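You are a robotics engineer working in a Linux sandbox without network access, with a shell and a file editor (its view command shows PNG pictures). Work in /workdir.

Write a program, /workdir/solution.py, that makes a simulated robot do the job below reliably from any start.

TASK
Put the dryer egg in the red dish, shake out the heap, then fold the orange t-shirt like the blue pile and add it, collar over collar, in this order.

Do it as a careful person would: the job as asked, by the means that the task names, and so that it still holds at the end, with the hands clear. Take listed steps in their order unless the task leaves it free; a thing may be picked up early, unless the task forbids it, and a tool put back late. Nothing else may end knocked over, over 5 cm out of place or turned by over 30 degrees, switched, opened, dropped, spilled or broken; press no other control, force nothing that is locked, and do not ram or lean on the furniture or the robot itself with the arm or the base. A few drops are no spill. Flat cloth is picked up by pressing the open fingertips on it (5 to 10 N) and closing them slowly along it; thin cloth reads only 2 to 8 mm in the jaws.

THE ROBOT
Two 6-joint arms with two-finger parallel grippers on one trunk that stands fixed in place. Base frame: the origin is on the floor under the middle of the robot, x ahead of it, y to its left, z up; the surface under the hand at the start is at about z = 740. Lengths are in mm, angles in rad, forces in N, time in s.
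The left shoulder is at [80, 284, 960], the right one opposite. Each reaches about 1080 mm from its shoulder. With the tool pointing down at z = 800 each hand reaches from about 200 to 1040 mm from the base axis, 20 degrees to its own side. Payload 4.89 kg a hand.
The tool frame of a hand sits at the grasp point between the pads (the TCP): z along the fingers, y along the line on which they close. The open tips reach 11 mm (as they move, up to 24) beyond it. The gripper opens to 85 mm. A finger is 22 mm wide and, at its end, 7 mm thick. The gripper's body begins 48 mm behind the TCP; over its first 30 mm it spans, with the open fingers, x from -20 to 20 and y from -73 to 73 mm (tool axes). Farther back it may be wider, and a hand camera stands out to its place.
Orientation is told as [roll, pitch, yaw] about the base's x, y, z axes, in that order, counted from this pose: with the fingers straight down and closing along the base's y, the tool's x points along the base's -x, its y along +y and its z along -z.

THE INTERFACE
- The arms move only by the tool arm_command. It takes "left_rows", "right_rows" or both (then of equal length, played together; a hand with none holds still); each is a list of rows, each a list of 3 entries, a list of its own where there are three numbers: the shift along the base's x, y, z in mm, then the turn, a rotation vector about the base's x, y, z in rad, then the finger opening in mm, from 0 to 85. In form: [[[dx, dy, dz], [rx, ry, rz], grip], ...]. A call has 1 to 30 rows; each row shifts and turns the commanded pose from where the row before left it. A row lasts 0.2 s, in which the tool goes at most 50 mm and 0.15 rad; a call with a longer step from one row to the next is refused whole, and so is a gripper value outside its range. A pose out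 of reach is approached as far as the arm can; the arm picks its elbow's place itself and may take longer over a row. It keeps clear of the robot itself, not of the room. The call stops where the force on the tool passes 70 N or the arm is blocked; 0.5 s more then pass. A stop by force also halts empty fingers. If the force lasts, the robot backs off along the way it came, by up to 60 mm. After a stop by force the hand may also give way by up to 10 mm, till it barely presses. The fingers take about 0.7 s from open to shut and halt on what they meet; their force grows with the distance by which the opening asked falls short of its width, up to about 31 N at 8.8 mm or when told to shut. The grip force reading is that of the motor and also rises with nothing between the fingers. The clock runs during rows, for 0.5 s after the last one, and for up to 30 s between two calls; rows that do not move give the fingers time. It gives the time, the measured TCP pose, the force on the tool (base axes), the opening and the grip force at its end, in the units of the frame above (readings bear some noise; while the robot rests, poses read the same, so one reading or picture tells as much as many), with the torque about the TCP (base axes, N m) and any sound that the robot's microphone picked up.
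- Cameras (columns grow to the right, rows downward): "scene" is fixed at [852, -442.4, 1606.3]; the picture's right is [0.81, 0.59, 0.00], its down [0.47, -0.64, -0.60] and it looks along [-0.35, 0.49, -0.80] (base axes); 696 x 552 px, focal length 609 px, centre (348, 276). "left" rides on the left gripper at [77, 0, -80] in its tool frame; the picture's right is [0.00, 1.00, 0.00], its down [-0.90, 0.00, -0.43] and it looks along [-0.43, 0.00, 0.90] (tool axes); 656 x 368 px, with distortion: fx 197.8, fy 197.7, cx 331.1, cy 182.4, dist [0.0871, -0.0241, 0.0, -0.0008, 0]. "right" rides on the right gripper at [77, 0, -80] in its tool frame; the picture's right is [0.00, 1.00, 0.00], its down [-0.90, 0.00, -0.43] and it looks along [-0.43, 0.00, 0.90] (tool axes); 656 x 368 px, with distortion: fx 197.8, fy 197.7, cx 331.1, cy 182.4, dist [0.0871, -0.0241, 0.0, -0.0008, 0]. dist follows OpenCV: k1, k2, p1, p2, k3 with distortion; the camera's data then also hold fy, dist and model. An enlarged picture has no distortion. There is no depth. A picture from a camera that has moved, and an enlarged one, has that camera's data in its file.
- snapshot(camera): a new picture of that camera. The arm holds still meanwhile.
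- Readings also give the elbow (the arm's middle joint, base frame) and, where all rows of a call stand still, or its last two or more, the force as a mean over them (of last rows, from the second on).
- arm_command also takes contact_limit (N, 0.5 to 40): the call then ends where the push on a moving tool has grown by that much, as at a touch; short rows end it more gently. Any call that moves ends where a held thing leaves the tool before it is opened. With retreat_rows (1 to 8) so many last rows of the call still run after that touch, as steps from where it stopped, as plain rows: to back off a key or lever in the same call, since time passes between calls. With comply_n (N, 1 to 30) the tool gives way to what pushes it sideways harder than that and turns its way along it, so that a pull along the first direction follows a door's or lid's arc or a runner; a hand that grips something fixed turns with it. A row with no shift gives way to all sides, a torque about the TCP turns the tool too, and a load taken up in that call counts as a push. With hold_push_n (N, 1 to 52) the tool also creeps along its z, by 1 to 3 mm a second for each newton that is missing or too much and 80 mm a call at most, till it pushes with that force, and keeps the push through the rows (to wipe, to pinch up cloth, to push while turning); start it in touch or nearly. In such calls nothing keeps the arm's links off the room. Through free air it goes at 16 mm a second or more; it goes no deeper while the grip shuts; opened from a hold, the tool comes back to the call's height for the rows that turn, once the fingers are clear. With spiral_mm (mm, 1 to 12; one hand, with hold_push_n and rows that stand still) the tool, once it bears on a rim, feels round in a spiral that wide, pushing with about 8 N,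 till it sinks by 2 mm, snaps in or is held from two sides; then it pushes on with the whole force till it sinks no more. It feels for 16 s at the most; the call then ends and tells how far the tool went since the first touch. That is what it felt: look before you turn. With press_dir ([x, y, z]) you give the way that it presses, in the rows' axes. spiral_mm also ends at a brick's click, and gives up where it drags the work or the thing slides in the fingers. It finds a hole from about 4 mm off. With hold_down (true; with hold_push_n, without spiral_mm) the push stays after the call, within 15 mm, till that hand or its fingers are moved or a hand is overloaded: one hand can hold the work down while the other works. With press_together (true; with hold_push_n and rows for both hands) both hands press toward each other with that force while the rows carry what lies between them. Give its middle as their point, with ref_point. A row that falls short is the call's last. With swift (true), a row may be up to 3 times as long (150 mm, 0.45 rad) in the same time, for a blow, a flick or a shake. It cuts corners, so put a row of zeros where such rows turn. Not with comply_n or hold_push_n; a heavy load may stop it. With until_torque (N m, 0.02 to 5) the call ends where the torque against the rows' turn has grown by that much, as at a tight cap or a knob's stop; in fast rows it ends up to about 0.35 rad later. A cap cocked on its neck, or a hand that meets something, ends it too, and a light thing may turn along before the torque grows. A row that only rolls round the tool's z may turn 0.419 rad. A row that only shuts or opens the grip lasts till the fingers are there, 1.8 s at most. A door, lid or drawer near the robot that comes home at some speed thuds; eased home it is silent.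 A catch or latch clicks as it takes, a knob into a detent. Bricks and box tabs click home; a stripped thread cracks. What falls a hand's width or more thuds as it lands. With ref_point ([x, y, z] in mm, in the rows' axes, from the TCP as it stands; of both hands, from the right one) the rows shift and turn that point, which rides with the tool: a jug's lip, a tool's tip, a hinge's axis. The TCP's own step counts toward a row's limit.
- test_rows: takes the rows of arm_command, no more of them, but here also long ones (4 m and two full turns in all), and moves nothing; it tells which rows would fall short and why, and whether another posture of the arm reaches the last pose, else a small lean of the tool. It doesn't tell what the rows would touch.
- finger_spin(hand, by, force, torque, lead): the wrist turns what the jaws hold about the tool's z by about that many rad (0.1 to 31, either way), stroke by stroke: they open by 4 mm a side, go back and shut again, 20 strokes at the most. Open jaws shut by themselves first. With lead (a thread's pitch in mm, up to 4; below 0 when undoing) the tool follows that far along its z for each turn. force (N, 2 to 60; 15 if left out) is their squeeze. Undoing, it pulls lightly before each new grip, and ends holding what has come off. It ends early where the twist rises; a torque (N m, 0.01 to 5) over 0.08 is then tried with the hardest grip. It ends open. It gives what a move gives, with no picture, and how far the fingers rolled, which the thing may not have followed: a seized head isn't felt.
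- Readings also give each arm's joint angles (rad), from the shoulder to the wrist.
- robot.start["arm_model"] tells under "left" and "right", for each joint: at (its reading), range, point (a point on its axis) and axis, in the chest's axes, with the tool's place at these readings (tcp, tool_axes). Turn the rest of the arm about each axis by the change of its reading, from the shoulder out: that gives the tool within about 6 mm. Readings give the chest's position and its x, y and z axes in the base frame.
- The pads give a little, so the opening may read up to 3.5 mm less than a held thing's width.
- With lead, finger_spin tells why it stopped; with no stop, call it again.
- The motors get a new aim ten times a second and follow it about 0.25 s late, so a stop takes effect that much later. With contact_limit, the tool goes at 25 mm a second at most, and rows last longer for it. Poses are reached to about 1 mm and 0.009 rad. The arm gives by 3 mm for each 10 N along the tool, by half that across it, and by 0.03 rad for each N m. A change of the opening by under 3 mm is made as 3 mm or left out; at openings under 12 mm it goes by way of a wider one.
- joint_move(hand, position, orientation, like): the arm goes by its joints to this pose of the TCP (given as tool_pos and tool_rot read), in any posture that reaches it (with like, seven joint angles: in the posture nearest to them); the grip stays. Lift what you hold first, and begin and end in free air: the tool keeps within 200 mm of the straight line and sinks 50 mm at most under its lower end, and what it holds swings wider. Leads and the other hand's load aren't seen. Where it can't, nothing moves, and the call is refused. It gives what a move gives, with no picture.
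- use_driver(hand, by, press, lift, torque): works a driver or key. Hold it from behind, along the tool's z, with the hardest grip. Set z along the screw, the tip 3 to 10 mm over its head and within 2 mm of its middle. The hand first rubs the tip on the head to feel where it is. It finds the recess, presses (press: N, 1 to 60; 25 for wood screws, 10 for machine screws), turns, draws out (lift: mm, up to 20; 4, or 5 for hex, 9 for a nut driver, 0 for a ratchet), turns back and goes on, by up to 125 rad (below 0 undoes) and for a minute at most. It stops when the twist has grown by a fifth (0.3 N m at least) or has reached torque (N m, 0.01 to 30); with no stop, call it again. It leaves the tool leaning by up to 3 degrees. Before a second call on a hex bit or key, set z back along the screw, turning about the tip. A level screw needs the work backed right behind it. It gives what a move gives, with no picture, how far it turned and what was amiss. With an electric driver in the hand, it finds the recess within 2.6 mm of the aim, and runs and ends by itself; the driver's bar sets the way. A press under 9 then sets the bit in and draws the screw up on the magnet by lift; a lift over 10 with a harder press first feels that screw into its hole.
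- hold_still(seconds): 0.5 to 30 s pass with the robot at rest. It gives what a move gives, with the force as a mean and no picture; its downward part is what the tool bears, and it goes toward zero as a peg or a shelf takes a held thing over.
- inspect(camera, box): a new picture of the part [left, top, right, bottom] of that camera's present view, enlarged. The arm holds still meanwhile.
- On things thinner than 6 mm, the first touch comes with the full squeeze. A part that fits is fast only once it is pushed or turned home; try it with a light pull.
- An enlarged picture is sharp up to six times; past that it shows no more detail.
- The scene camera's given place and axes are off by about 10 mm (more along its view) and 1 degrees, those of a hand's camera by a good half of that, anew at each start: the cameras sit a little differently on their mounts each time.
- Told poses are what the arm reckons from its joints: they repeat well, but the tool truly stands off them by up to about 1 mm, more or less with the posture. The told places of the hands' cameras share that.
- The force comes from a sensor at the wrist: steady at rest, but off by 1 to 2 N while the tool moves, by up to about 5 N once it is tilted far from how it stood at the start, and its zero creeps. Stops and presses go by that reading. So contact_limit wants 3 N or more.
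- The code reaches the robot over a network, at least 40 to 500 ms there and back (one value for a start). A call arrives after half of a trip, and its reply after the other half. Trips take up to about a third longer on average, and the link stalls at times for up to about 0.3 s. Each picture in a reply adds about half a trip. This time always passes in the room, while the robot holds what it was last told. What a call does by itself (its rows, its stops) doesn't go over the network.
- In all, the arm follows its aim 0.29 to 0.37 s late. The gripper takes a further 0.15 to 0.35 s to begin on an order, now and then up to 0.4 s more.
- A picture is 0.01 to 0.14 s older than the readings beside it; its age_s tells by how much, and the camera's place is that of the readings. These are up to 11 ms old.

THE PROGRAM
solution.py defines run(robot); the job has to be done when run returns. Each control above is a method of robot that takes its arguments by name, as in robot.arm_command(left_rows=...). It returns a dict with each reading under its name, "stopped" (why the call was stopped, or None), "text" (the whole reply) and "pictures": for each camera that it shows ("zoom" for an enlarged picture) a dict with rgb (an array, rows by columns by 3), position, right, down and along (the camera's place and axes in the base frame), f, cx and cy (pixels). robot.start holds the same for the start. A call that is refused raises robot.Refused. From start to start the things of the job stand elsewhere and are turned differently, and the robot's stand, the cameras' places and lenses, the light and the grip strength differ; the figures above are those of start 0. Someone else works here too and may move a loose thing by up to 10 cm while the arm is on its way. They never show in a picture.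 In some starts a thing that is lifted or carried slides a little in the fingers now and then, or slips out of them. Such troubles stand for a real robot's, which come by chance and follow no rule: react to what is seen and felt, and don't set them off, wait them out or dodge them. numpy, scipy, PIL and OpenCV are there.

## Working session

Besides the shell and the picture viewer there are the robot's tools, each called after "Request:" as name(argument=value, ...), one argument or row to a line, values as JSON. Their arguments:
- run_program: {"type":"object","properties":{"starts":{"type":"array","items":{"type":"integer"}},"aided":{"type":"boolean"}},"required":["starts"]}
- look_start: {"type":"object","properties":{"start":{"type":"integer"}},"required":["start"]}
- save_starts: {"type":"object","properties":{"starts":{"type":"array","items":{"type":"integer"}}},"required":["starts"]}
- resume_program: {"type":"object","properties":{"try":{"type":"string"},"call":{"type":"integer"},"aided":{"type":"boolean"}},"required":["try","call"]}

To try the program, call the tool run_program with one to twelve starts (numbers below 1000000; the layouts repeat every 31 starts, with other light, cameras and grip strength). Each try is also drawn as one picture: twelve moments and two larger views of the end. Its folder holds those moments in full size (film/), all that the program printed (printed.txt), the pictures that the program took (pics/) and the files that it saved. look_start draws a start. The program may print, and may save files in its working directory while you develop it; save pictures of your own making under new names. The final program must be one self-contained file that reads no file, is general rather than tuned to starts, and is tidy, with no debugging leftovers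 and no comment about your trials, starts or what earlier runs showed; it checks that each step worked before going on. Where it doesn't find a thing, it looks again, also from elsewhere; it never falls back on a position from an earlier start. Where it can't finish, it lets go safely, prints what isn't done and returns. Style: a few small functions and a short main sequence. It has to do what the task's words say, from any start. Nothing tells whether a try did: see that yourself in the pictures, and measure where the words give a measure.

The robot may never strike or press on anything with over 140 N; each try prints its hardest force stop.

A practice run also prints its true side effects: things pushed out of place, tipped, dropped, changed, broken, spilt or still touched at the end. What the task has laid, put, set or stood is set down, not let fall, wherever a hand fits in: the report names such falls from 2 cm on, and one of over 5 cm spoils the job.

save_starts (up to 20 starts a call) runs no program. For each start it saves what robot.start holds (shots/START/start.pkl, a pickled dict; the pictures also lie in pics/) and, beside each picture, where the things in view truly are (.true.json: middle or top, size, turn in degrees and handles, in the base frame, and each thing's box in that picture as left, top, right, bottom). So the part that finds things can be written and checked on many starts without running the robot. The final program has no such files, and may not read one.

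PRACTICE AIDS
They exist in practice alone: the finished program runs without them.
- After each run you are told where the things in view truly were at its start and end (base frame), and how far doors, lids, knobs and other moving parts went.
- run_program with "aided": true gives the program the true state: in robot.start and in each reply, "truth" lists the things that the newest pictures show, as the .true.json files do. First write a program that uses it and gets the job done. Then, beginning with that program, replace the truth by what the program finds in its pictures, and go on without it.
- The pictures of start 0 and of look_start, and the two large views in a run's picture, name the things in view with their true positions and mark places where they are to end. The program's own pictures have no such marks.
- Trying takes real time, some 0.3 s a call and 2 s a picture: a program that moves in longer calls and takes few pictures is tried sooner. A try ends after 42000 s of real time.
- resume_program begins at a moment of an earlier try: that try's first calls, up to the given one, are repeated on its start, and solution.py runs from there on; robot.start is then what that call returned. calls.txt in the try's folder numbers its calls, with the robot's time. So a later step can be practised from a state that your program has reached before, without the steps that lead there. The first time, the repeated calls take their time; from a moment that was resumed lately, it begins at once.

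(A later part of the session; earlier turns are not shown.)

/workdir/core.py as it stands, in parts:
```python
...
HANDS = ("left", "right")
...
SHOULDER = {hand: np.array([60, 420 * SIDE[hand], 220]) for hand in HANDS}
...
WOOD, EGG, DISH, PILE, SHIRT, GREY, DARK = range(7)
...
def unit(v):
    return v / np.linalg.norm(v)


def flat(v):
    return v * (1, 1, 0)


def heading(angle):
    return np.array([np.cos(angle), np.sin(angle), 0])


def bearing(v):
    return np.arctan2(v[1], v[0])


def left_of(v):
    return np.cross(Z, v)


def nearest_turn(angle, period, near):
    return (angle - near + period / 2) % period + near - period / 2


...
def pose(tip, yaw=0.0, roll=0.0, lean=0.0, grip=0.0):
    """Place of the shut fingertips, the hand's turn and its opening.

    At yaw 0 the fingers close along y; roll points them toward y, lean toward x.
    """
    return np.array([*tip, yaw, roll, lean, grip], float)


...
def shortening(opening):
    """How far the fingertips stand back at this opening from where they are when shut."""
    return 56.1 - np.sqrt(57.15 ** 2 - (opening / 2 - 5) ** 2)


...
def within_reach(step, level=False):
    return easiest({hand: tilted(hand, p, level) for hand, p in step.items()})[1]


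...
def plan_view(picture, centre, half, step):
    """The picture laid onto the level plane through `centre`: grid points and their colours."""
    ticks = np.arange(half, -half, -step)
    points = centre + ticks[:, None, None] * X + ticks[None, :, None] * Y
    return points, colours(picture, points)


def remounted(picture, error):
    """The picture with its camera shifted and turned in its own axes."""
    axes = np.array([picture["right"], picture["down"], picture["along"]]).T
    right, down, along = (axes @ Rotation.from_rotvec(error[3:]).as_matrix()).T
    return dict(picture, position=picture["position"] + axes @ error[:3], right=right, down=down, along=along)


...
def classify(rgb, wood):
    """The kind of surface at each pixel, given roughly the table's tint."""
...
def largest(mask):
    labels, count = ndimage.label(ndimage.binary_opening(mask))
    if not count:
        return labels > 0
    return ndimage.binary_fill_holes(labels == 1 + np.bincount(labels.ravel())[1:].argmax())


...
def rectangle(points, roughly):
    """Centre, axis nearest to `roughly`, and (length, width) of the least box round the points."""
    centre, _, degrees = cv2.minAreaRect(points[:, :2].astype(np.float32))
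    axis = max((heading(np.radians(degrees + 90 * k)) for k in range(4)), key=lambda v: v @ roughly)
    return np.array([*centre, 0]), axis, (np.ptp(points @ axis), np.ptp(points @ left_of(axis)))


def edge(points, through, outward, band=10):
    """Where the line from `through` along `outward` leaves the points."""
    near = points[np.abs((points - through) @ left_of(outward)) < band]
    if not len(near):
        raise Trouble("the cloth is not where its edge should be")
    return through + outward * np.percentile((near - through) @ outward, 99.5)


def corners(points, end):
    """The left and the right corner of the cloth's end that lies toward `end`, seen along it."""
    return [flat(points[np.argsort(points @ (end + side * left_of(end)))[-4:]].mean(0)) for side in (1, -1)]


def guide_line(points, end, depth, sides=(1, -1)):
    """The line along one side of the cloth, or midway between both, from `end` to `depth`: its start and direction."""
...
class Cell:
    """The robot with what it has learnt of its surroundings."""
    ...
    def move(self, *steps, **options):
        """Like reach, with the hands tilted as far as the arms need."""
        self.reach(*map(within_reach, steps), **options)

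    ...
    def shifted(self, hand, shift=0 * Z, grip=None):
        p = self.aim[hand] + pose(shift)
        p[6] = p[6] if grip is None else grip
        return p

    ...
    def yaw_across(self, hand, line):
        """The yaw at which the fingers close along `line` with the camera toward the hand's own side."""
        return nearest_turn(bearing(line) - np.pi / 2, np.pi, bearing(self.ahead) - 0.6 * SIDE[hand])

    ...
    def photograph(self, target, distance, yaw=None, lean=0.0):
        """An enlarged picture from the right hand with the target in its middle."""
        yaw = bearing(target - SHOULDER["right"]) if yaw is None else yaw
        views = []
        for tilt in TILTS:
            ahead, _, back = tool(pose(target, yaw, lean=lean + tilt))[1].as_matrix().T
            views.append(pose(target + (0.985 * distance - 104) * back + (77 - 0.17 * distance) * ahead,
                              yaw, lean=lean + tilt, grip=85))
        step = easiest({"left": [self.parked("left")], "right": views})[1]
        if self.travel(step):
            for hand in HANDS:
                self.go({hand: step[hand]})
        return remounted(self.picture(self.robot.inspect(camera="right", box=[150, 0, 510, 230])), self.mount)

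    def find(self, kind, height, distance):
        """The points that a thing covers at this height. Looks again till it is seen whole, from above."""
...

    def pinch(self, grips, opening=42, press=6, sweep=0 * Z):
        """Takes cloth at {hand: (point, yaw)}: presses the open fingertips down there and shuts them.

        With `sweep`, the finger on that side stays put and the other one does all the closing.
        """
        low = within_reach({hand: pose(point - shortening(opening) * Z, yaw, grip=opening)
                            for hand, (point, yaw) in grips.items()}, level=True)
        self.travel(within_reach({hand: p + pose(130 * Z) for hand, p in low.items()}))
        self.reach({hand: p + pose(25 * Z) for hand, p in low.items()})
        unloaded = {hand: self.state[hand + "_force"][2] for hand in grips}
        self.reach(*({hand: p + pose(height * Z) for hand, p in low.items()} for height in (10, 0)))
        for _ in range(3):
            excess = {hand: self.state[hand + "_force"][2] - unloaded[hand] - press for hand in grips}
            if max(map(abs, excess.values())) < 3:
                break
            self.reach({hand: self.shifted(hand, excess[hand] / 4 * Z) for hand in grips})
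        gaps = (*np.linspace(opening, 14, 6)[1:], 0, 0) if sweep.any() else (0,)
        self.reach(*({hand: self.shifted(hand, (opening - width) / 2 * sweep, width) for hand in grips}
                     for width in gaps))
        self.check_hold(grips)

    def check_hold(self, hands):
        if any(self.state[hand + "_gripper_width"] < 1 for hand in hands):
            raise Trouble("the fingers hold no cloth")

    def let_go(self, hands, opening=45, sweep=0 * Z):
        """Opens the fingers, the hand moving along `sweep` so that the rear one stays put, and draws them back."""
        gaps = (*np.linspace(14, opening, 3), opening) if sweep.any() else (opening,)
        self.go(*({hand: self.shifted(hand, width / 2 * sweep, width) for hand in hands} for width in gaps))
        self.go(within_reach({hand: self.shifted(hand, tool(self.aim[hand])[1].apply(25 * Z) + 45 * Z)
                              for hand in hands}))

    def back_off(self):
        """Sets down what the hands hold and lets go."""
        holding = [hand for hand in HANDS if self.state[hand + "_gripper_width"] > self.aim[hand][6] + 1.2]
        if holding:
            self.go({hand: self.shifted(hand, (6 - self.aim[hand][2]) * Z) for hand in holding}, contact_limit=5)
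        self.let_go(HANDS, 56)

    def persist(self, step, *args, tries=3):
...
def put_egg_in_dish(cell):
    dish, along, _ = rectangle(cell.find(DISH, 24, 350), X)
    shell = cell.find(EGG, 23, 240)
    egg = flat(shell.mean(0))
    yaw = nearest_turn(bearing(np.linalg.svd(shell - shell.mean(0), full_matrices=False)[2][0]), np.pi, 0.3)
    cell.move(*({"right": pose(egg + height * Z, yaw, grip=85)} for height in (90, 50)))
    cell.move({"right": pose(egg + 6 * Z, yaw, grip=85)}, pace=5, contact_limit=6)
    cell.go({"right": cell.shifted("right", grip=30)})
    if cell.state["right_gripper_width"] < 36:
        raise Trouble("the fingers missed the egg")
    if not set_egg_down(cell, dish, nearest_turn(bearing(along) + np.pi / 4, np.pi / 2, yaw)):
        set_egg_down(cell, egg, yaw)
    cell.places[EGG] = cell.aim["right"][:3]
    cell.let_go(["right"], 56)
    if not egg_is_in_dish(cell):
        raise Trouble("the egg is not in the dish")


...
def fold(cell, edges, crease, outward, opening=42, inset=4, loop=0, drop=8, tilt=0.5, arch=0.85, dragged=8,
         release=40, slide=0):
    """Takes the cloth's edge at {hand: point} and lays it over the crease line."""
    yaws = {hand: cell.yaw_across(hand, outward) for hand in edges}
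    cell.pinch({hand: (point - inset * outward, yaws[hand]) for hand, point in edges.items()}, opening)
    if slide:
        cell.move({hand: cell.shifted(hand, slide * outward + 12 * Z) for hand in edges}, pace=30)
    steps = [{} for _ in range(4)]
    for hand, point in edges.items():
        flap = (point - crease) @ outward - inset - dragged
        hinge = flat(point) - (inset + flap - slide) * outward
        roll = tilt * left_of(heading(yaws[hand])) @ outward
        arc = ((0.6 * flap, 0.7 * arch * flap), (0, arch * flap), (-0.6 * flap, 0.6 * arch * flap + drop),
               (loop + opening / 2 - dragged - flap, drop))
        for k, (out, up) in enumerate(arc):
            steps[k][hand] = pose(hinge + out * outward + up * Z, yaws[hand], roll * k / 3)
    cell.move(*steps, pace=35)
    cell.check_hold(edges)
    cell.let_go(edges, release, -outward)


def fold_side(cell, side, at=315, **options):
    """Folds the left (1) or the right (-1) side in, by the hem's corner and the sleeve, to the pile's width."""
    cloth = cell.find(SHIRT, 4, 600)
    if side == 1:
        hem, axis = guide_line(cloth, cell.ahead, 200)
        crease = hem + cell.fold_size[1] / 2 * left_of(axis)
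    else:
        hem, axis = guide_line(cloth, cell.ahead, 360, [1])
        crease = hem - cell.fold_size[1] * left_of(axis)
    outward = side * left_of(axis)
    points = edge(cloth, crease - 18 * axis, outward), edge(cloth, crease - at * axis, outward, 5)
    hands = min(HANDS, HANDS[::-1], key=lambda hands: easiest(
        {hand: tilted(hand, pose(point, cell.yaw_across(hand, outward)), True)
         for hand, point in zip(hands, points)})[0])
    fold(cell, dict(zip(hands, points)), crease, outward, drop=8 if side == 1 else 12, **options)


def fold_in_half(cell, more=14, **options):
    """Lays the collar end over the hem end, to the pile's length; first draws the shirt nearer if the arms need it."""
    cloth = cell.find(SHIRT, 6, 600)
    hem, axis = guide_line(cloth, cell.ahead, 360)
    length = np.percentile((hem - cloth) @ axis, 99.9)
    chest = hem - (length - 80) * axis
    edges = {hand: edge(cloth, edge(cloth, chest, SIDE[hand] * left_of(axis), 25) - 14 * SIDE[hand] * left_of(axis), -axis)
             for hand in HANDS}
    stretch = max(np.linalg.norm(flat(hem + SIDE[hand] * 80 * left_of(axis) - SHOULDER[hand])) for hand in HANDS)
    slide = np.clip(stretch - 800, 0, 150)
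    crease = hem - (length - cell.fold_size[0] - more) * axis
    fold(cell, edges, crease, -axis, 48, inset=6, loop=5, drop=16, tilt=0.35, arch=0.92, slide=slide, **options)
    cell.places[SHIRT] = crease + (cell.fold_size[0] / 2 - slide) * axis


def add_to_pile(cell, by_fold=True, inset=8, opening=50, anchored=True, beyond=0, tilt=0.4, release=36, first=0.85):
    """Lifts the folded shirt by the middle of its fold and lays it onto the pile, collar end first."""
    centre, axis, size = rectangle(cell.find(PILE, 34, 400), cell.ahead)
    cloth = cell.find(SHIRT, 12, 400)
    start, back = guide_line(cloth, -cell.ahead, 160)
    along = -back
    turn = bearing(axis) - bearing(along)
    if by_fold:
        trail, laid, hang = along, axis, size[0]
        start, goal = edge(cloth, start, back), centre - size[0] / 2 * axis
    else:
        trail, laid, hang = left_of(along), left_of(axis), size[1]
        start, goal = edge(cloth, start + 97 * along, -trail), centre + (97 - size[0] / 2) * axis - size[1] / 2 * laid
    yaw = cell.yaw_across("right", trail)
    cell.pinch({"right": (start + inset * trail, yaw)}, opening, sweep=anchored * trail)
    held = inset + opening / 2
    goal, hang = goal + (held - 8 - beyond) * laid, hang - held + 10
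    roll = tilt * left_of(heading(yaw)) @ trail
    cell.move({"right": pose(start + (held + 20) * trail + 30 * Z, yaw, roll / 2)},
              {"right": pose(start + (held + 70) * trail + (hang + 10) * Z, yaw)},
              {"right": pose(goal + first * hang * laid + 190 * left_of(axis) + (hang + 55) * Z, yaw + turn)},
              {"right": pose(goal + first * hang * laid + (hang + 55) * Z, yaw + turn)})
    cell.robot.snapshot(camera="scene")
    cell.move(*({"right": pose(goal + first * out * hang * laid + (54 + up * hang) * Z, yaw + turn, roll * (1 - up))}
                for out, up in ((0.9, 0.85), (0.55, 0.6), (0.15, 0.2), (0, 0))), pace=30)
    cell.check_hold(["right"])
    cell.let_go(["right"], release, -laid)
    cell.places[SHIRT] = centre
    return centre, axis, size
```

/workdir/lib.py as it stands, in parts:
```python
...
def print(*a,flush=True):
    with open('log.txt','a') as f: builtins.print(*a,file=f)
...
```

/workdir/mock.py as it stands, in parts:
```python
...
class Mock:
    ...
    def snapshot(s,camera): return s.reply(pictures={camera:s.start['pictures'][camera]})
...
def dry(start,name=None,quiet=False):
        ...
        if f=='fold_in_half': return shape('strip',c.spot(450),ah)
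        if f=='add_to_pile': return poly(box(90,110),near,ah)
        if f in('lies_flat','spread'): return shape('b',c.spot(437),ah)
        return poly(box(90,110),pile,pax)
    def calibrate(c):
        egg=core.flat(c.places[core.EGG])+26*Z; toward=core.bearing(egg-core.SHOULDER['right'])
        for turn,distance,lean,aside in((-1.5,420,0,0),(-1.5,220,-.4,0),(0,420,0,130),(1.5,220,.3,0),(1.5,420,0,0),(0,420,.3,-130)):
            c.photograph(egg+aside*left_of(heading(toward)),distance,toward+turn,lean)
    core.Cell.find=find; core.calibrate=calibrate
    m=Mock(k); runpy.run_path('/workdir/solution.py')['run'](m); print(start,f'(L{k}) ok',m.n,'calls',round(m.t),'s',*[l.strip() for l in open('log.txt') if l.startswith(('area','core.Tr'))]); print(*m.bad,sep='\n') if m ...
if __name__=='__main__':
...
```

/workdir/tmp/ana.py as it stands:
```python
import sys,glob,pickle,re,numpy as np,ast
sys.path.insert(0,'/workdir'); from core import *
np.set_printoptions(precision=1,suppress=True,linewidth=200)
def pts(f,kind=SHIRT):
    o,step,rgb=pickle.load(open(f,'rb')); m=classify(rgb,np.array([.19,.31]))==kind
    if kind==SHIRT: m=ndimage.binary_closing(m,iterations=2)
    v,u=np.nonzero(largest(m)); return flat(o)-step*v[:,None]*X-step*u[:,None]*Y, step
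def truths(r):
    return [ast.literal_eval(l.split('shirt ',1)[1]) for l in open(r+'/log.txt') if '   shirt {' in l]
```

View /workdir/tmp/v.png

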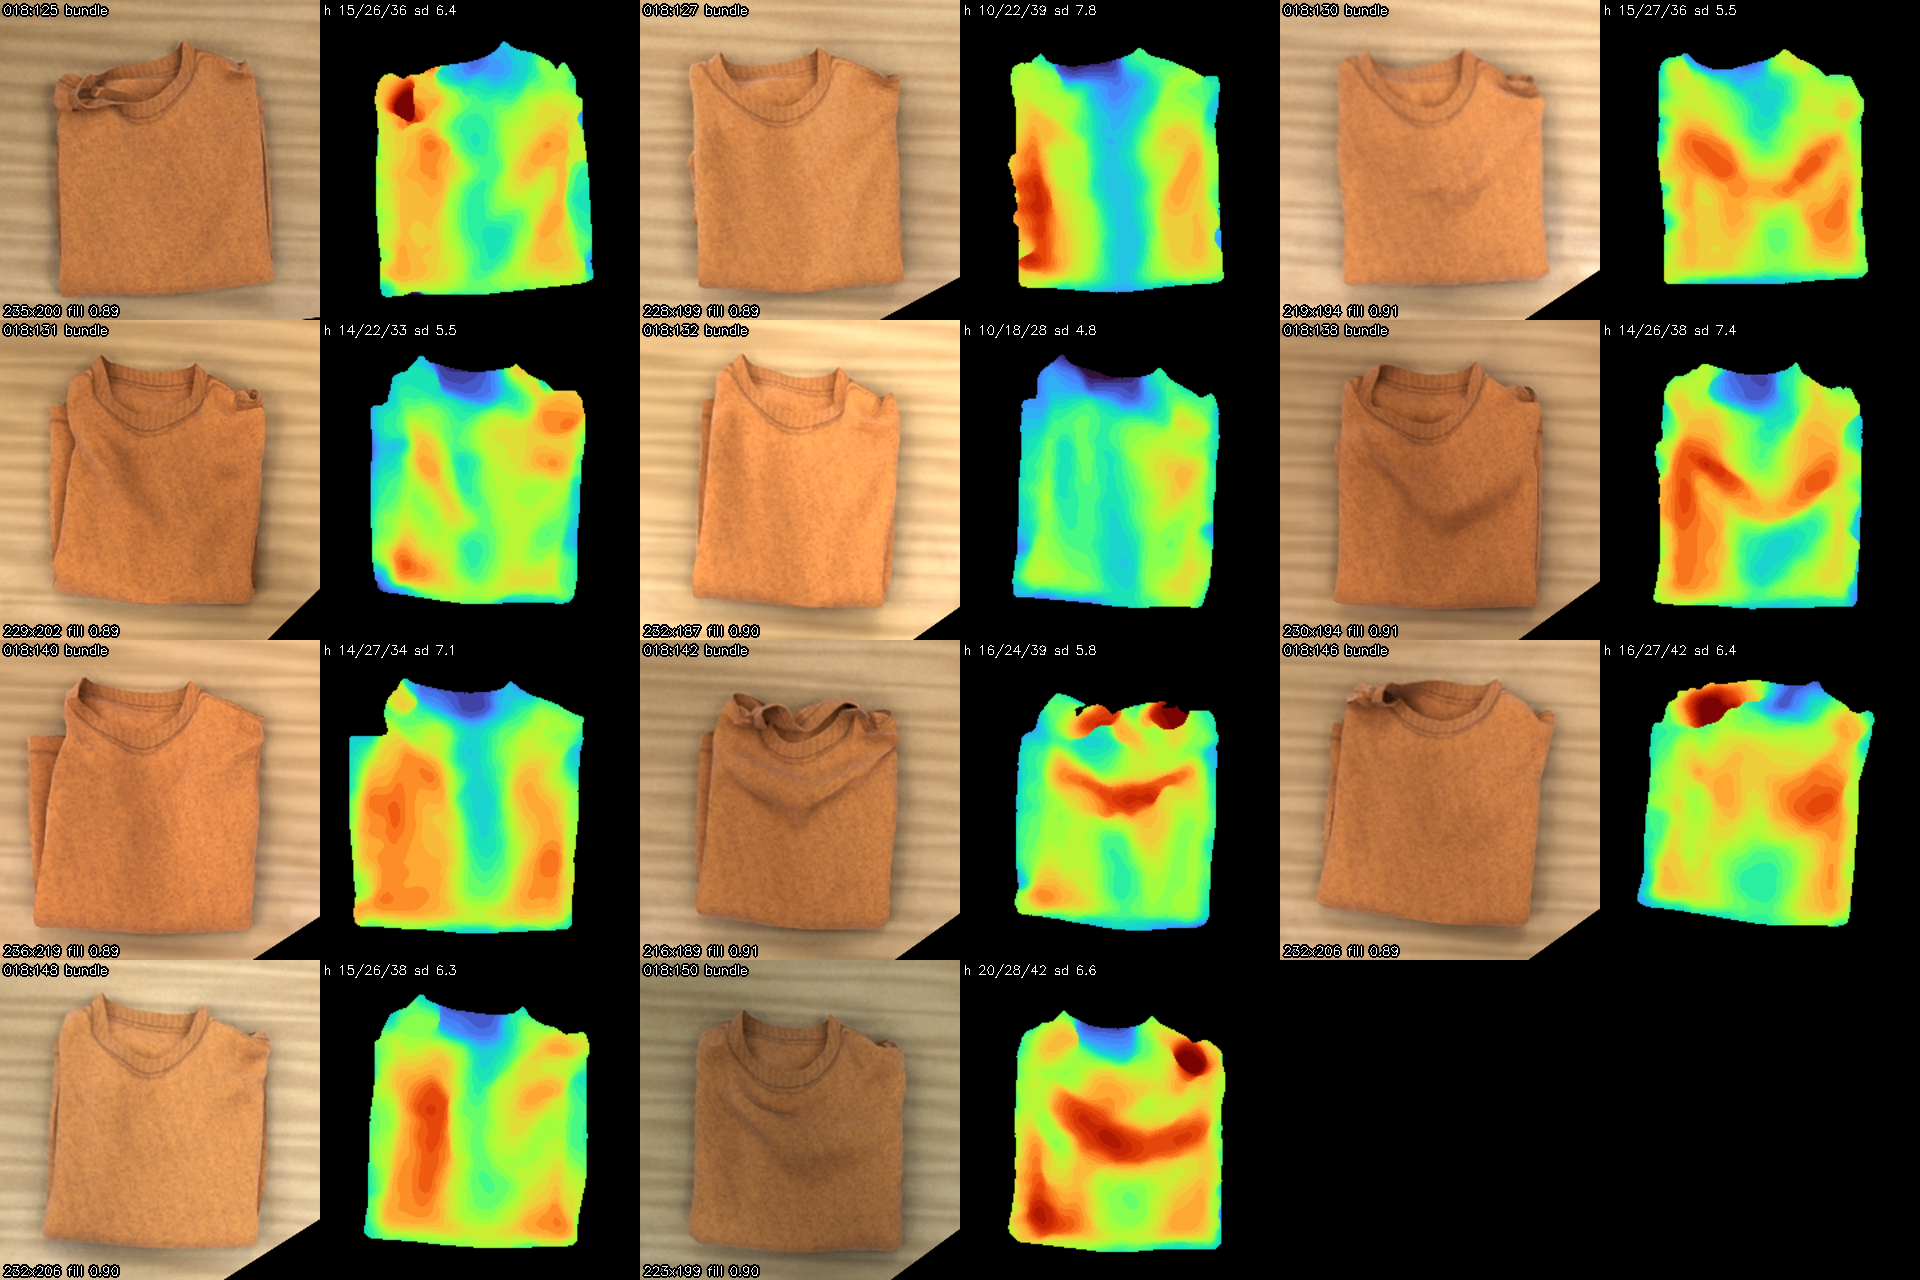

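```bash
cd /workdir; cat >> tmp/ana.py <<'E'
def stage(r,name,k=-1,kind=4): return pts(sorted(glob.glob(f'{r}/top_*_{name}*_{kind}.pkl'))[k],kind)[0]
def truth_at(r,who):
    L=open(r+'/log.txt').read().split('\n'); out=[]
    for a,b in zip(L,L[1:]):
        if 'photograph<find<'+who in a and '   shirt {' in b: out.append(ast.literal_eval(b.split('shirt ',1)[1]))
    return out
def runs(p): return sorted(glob.glob('runs/'+p),key=lambda f:[int(x) for x in re.findall(r'\d+',f)])
E
cat > tmp/sides.py <<'E'
exec(open('/workdir/tmp/ana.py').read())
for r in runs(sys.argv[1]):
    try: S=[stage(r,'fold_side',0),stage(r,'fold_side',-1),stage(r,'fold_in_half',0)]
    except IndexError: continue
    A=heading(np.pi/4) if int(r.split('start')[1])%31==1 else X
    T=truth_at(r,'fold_side'); T=[T[0],T[-1],truth_at(r,'fold_in_half')[0]]
    hem,ax=guide_line(S[0],A,200); L=left_of(ax)
    size=re.findall(r'float64\(([\d.]+)',[l for l in open(r+'/log.txt') if l.startswith('area')][0])
    o=r[5:]+' pile '+str(np.array(size,float).round())
    for P,t in zip(S,T):
        pr=lambda s:[int(round((edge(P,hem-d*ax,s*L,4)-hem)@L)) for d in (20,110,200,300,360)]
        o+=f"\n    L{pr(1)} R{pr(-1)} neck {(np.array(t['neck'])-hem)@L:.0f} len {np.ptp(P@ax):.0f}"
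    print(o)
E
python tmp/sides.py '018_*'; python mont.py '018_*' fold_side:0,fold_side:-1 320 560 6
```

```text
018_start125 pile [226. 179.]
    L[157, 158, 160, 240, 188] R[-154, -159, -159, -214, -174] neck 13 len 419
    L[95, 96, 96, 93, 86] R[-142, -146, -148, -213, -165] neck 15 len 435
    L[97, 94, 91, 87, 80] R[-93, -99, -100, -99, -101] neck 7 len 433
018_start127 pile [218. 178.]
    L[155, 158, 158, 244, 177] R[-157, -160, -158, -208, -162] neck 20 len 415
    L[78, 77, 76, 72, 70] R[-159, -163, -166, -228, -164] neck -1 len 437
    L[77, 76, 77, 79, 77] R[-95, -102, -104, -106, -108] neck 8 len 438
018_start130 pile [217. 177.]
    L[158, 160, 159, 239, 184] R[-157, -160, -159, -204, -158] neck 5 len 421
    L[91, 92, 91, 86, 82] R[-142, -147, -151, -205, -158] neck -5 len 437
    L[81, 84, 88, 90, 92] R[-93, -95, -93, -93, -94] neck 11 len 437
018_start131 pile [218. 178.]
    L[155, 158, 159, 244, 181] R[-157, -158, -157, -208, -176] neck 27 len 418
    L[74, 77, 77, 72, 71] R[-164, -167, -172, -231, -177] neck -5 len 442
    L[74, 80, 84, 86, 86] R[-99, -102, -99, -98, -94] neck 13 len 445
018_start132 pile [216. 176.]
    L[155, 156, 157, 242, 186] R[-154, -156, -155, -208, -169] neck 21 len 414
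    L[80, 83, 83, 83, 84] R[-146, -150, -155, -215, -162] neck 9 len 436
    L[79, 80, 83, 90, 94] R[-99, -103, -96, -90, -82] neck 21 len 435
018_start138 pile [218. 179.]
    L[155, 159, 159, 240, 180] R[-158, -158, -157, -212, -171] neck 27 len 408
    L[89, 92, 93, 91, 88] R[-147, -150, -154, -215, -164] neck 15 len 427
    L[86, 88, 90, 92, 92] R[-97, -96, -94, -93, -95] neck 18 len 430
018_start140 pile [221. 180.]
    L[158, 160, 160, 252, 183] R[-158, -161, -160, -218, -164] neck 13 len 437
    L[94, 91, 83, 72, 68] R[-147, -154, -160, -216, -160] neck -6 len 443
    L[84, 88, 91, 92, 93] R[-104, -107, -110, -104, -101] neck 22 len 443
018_start142 pile [218. 177.]
    L[158, 157, 158, 244, 173] R[-156, -158, -159, -209, -156] neck 6 len 426
    L[83, 88, 88, 82, 77] R[-148, -153, -158, -218, -157] neck 1 len 438
    L[81, 84, 85, 85, 82] R[-84, -90, -91, -89, -89] neck 8 len 438
018_start146 pile [220. 179.]
    L[157, 160, 160, 243, 184] R[-154, -161, -160, -206, -165] neck 11 len 419
    L[86, 90, 91, 88, 84] R[-146, -152, -155, -209, -159] neck 1 len 422
    L[81, 86, 88, 88, 87] R[-107, -106, -103, -103, -99] neck 7 len 426
018_start148 pile [220. 180.]
    L[157, 161, 160, 245, 184] R[-155, -161, -160, -204, -162] neck 17 len 419
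    L[79, 84, 82, 79, 75] R[-151, -158, -161, -221, -167] neck -10 len 439
    L[80, 88, 95, 102, 105] R[-100, -99, -95, -90, -88] neck 24 len 436
018_start150 pile [219. 179.]
    L[158, 160, 159, 240, 178] R[-156, -159, -158, -202, -124] neck 15 len 410
    L[80, 82, 80, 74, 67] R[-154, -160, -164, -219, -139] neck -30 len 436
    L[77, 79, 80, 82, 80] R[-97, -104, -106, -106, -104] neck -12 len 437
```

View /workdir/tmp/v.png

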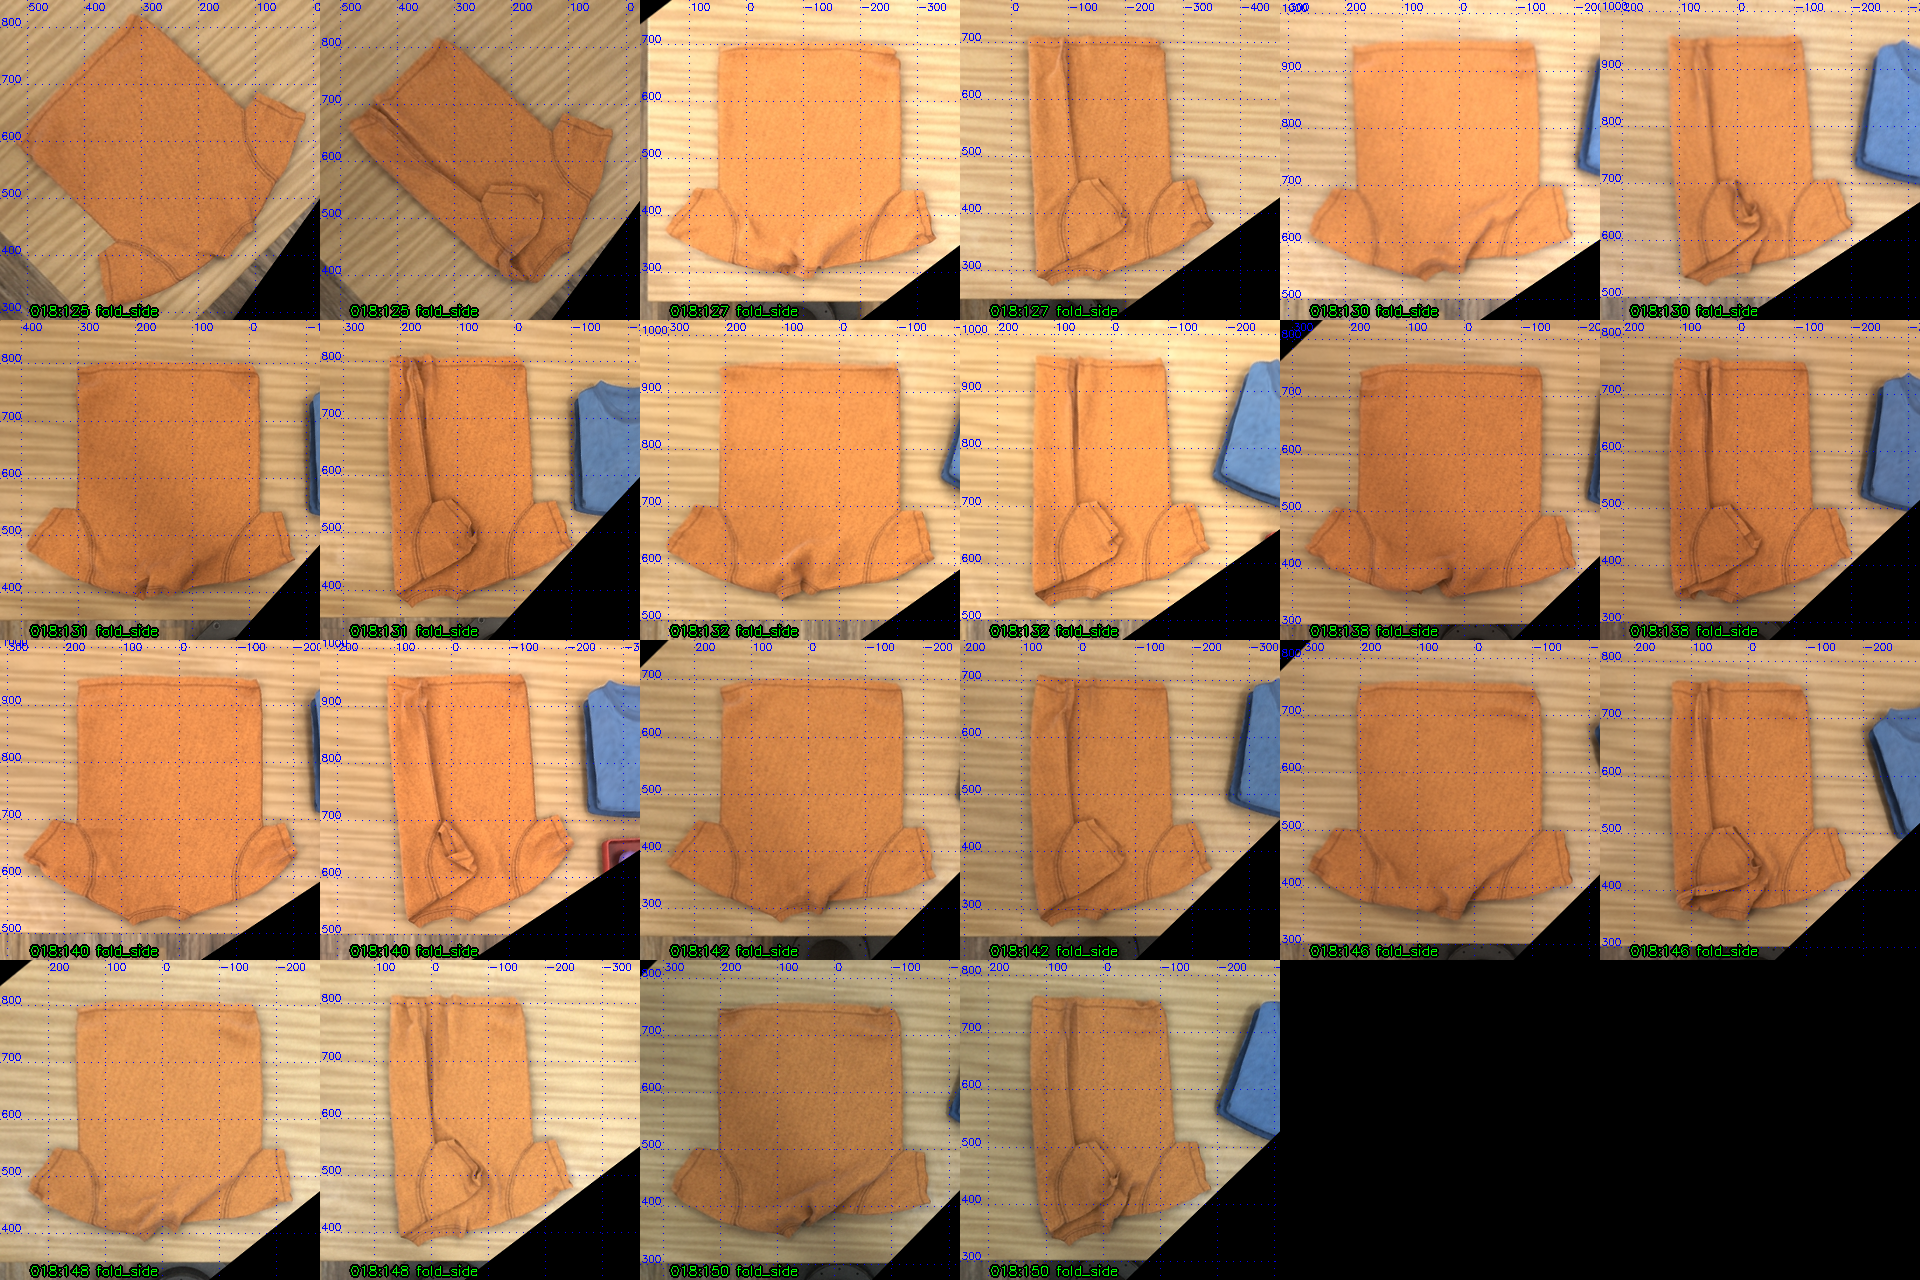

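```bash
cd /workdir; python - <<'E'
s=open('core.py').read()
def rep(a,b):
    global s
    assert s.count(a)==1,(s.count(a),a)
    s=s.replace(a,b)
rep('''    def pinch(self, grips, opening=42, press=6, sweep=0 * Z):''','''    def pinch(self, grips, opening=42, press=6, sweep=0 * Z, slant=0, rise=0):''')
rep('''        low = within_reach({hand: pose(point - shortening(opening) * Z, yaw, grip=opening)
''','''        low = within_reach({hand: pose(point - shortening(opening) * Z, yaw, slant, grip=opening)
''')
rep('''self.shifted(hand, (opening - width) / 2 * sweep, width) for hand in grips}''','''self.shifted(hand, (opening - width) / 2 * sweep + rise * (shortening(opening) - shortening(width)) * Z, width) for hand in grips}''')
rep('''        self.let_go(HANDS, 56)
''','''        for hand in HANDS:
            self.let_go([hand], max(56, self.aim[hand][6]))
''')
rep('''    yaw = nearest_turn(bearing(np.linalg.svd(shell - shell.mean(0), full_matrices=False)[2][0]), np.pi, 0.3)
''','''    lengthwise = np.linalg.svd(shell - shell.mean(0), full_matrices=False)[2][0]
    if np.linalg.norm(dish - egg) < 125:
        lengthwise = dish - egg
    yaw = nearest_turn(bearing(lengthwise), np.pi, bearing(egg - SHOULDER["right"]) - 0.2)
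''')
rep('''         release=40, slide=0):''','''         release=40, slide=0, drift=lambda: 0 * Z):''')
rep('''    cell.move(*steps, pace=35)
    cell.check_hold(edges)
    cell.let_go(edges, release, -outward)''','''    cell.move(*steps[:2], pace=35)
    shift = pose(drift())
    cell.move(*({hand: p + shift for hand, p in step.items()} for step in steps[2:]), pace=35)
    cell.check_hold(edges)
    cell.let_go(edges, release, -outward)''')
rep("crease = hem + cell.fold_size[1] / 2 * left_of(axis)","crease = hem + (cell.fold_size[1] / 2 + 13) * left_of(axis)")
rep("crease = hem - cell.fold_size[1] * left_of(axis)","crease = hem - (cell.fold_size[1] - 8) * left_of(axis)")
rep('''    fold(cell, edges, crease, -axis, 48, inset=6, loop=5, drop=16, tilt=0.35, arch=0.92, slide=slide, **options)
    cell.places[SHIRT] = crease + (cell.fold_size[0] / 2 - slide) * axis
''','''    cell.places[SHIRT] = crease + (cell.fold_size[0] / 2 - slide) * axis

    def drift():
        expected = hem - (slide + 8) * axis
        picture = remounted(cell.picture(cell.robot.snapshot(camera="right")), cell.mount)
        points, rgb = plan_view(picture, expected + 8 * Z, 200, 1.5)
        end = largest((classify(rgb, cell.wood) == SHIRT) & ((points - expected) @ axis > -70))
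        shift = np.mean(corners(points[end], axis), 0) - expected
        open("log.txt", "a").write(f"drift {shift.round()} slide {slide:.0f}\\n")
        return shift if np.linalg.norm(shift) < 45 else 0 * Z

    fold(cell, edges, crease, -axis, **{**dict(opening=48, inset=6, loop=5, drop=16, tilt=0.35, arch=0.92, slide=slide,
                                              drift=drift), **options})
''')
i=s.index("def add_to_pile")
s=s[:i]+'''def add_to_pile(cell, inset=5, opening=70, anchored=1, at=100, lift=105, beyond=0, tilt=0.0, release=36, slant=0, rise=0.5,
                pace=30, press=6):
    """Takes the folded shirt by the middle of its right side and draws it sideways onto the pile."""
    centre, axis, size = rectangle(cell.find(PILE, 34, 400), cell.ahead)
    cloth = cell.find(SHIRT, 18, 400)
    middle, back = guide_line(cloth, -cell.ahead, 160)
    trail, laid = left_of(-back), left_of(axis)
    start = edge(cloth, middle - at * back, -trail)
    yaw, turn = cell.yaw_across("right", trail), bearing(laid) - bearing(trail)
    cell.pinch({"right": (start + inset * trail, yaw)}, opening, press, anchored * trail, slant, rise)
    held = inset + opening / 2
    goal = centre + (at - size[0] / 2) * axis + ((start - middle) @ trail + held - 12 - beyond) * laid
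    start, edge_at = flat(cell.aim["right"][:3]), size[1] - held + 12
    run_up = goal + (edge_at + 40) * laid
    cell.move({"right": pose(start + 20 * unit(run_up - start) + 30 * Z, yaw, tilt / 2)},
              {"right": pose(start + 60 * unit(run_up - start) + 75 * Z, yaw + turn / 3, tilt)},
              {"right": pose(run_up + 85 * Z, yaw + turn, tilt)},
              *({"right": pose(goal + out * laid + lift * Z, yaw + turn, tilt)} for out in (edge_at - 30, 65)), pace=pace)
    cell.robot.snapshot(camera="scene")
    cell.move(*({"right": pose(goal + out * laid + up * Z, yaw + turn, tilt)}
                for out, up in ((20, (50 + lift) / 2), (0, 54))), pace=pace)
    cell.check_hold(["right"])
    cell.let_go(["right"], release, -laid)
    cell.places[SHIRT] = centre
    return centre, axis, size
'''
open('core.py','w').write(s)
s=open('solution.py').read()
i=s.index("A=dict"); j=s.index("def run")
s=s[:i]+'''A=dict(release=22); B=dict(release=40); C=dict(release=30)
H1=dict(); H2=dict(opening=40,inset=2); H3=dict(opening=40,inset=4,tilt=0.6,loop=0)
V={ # start: sides, half, transfer
 155:(B,H1,dict(lift=100)),
 157:(C,H2,dict(lift=118)),
 159:(B,H3,dict(lift=100,tilt=0.5)),
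 161:(C,H1,dict(opening=60,lift=110,tilt=0.8)),
 163:(B,H2,dict(opening=85,lift=100,tilt=0.4)),
 164:(C,H3,dict(opening=50,inset=8,lift=110,tilt=0.4)),
 165:(B,H1,dict(anchored=0,lift=105,rise=0)),
 166:(C,H2,dict(anchored=0,opening=44,inset=35,lift=100,rise=0,press=9)),
 168:(B,H3,dict(at=118,tilt=0.4)),
 171:(C,H1,dict(inset=-10,lift=115,tilt=0.4,slant=0.1)),
 174:(B,H2,dict(slant=0.12,tilt=0.4,rise=0,pace=49)),
 180:(C,H3,dict(anchored=0.5,opening=60,slant=0.1,tilt=0.4))}
'''+s[j:].replace("V[128]","V[155]")
open('solution.py','w').write(s)
s=open('mock.py').read()
s=s.replace("    core.Cell.find=find;","    _f=core.fold\n    core.fold=lambda *a,**k:_f(*a,**{x:y for x,y in k.items() if x!='drift'})\n    core.Cell.find=find;")
open('mock.py','w').write(s)
E
echo 155 157 159 161 163 164 165 166 168 171 174 180 | xargs -P 8 -n 1 python mock.py 2>&1 | cut -c1-170
```

```text
166 (L11) ok 101 calls 206 s area [350.   55.9   0. ] 0.0 [np.float64(220.00000000000017), np.float64(180.00000000000006)]
159 (L4) ok 97 calls 209 s area [200. -57.   0.] 0.0 [np.float64(220.00000000000023), np.float64(180.00000000000028)]
   call 60 travel<pinch<fold<<lambda><fold_side: spare [-10, 175] gap 53 q6 1.64 lean 0.00 ends [[320, -287, 893], [618, -211, 893]]
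165 (L10) ok 98 calls 201 s area [400.   67.7   0. ] 0.0 [np.float64(220.00001348225237), np.float64(180.00001647830874)]
155 (L0) ok 98 calls 208 s area [500.   53.8   0. ] 0.0 [np.float64(220.00000074901402), np.float64(180.0000009154616)]
157 (L2) ok 98 calls 207 s area [350.    0.2   0. ] 0.0 [np.float64(220.0000029960563), np.float64(180.00000366184634)]
163 (L8) ok 98 calls 210 s area [500.   74.9   0. ] 0.0 [np.float64(220.00002396844786), np.float64(180.00002929477046)]
   call 55 fold<<lambda><fold_side: spare [21, 85] gap 7 q6 0.80 lean 0.00 ends [[918, 182, 800], [621, 182, 867]]
164 (L9) ok 98 calls 208 s area [450.    2.2   0. ] 0.0 [np.float64(220.00002396844786), np.float64(180.00002929477046)]
161 (L6) ok 98 calls 212 s area [500.   45.3   0. ] 0.0 [np.float64(220.00002396844798), np.float64(180.00002929477043)]
180 (L25) ok 98 calls 209 s area [500.   -2.5   0. ] 0.0 [np.float64(220.00000074901402), np.float64(180.0000009154616)]
171 (L16) ok 98 calls 212 s area [550.  28.   0.] 0.0 [np.float64(220.0), np.float64(180.0)]
   call 53 pinch<fold<<lambda><fold_side: spare [79, 95] gap 35 q6 0.72 lean 0.58 ends [[959, 182, 765], [657, 260, 765]]
   call 54 pinch<fold<<lambda><fold_side: spare [79, 95] gap 37 q6 0.72 lean 0.58 ends [[959, 182, 765], [657, 260, 765]]
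168 (L13) ok 98 calls 206 s area [400.  130.7   0. ] 0.0 [np.float64(220.00000449408435), np.float64(180.00000549276965)]
174 (L19) ok 98 calls 206 s area [350.   21.9   0. ] 0.0 [np.float64(220.00002396844775), np.float64(180.0000292947703)]
```

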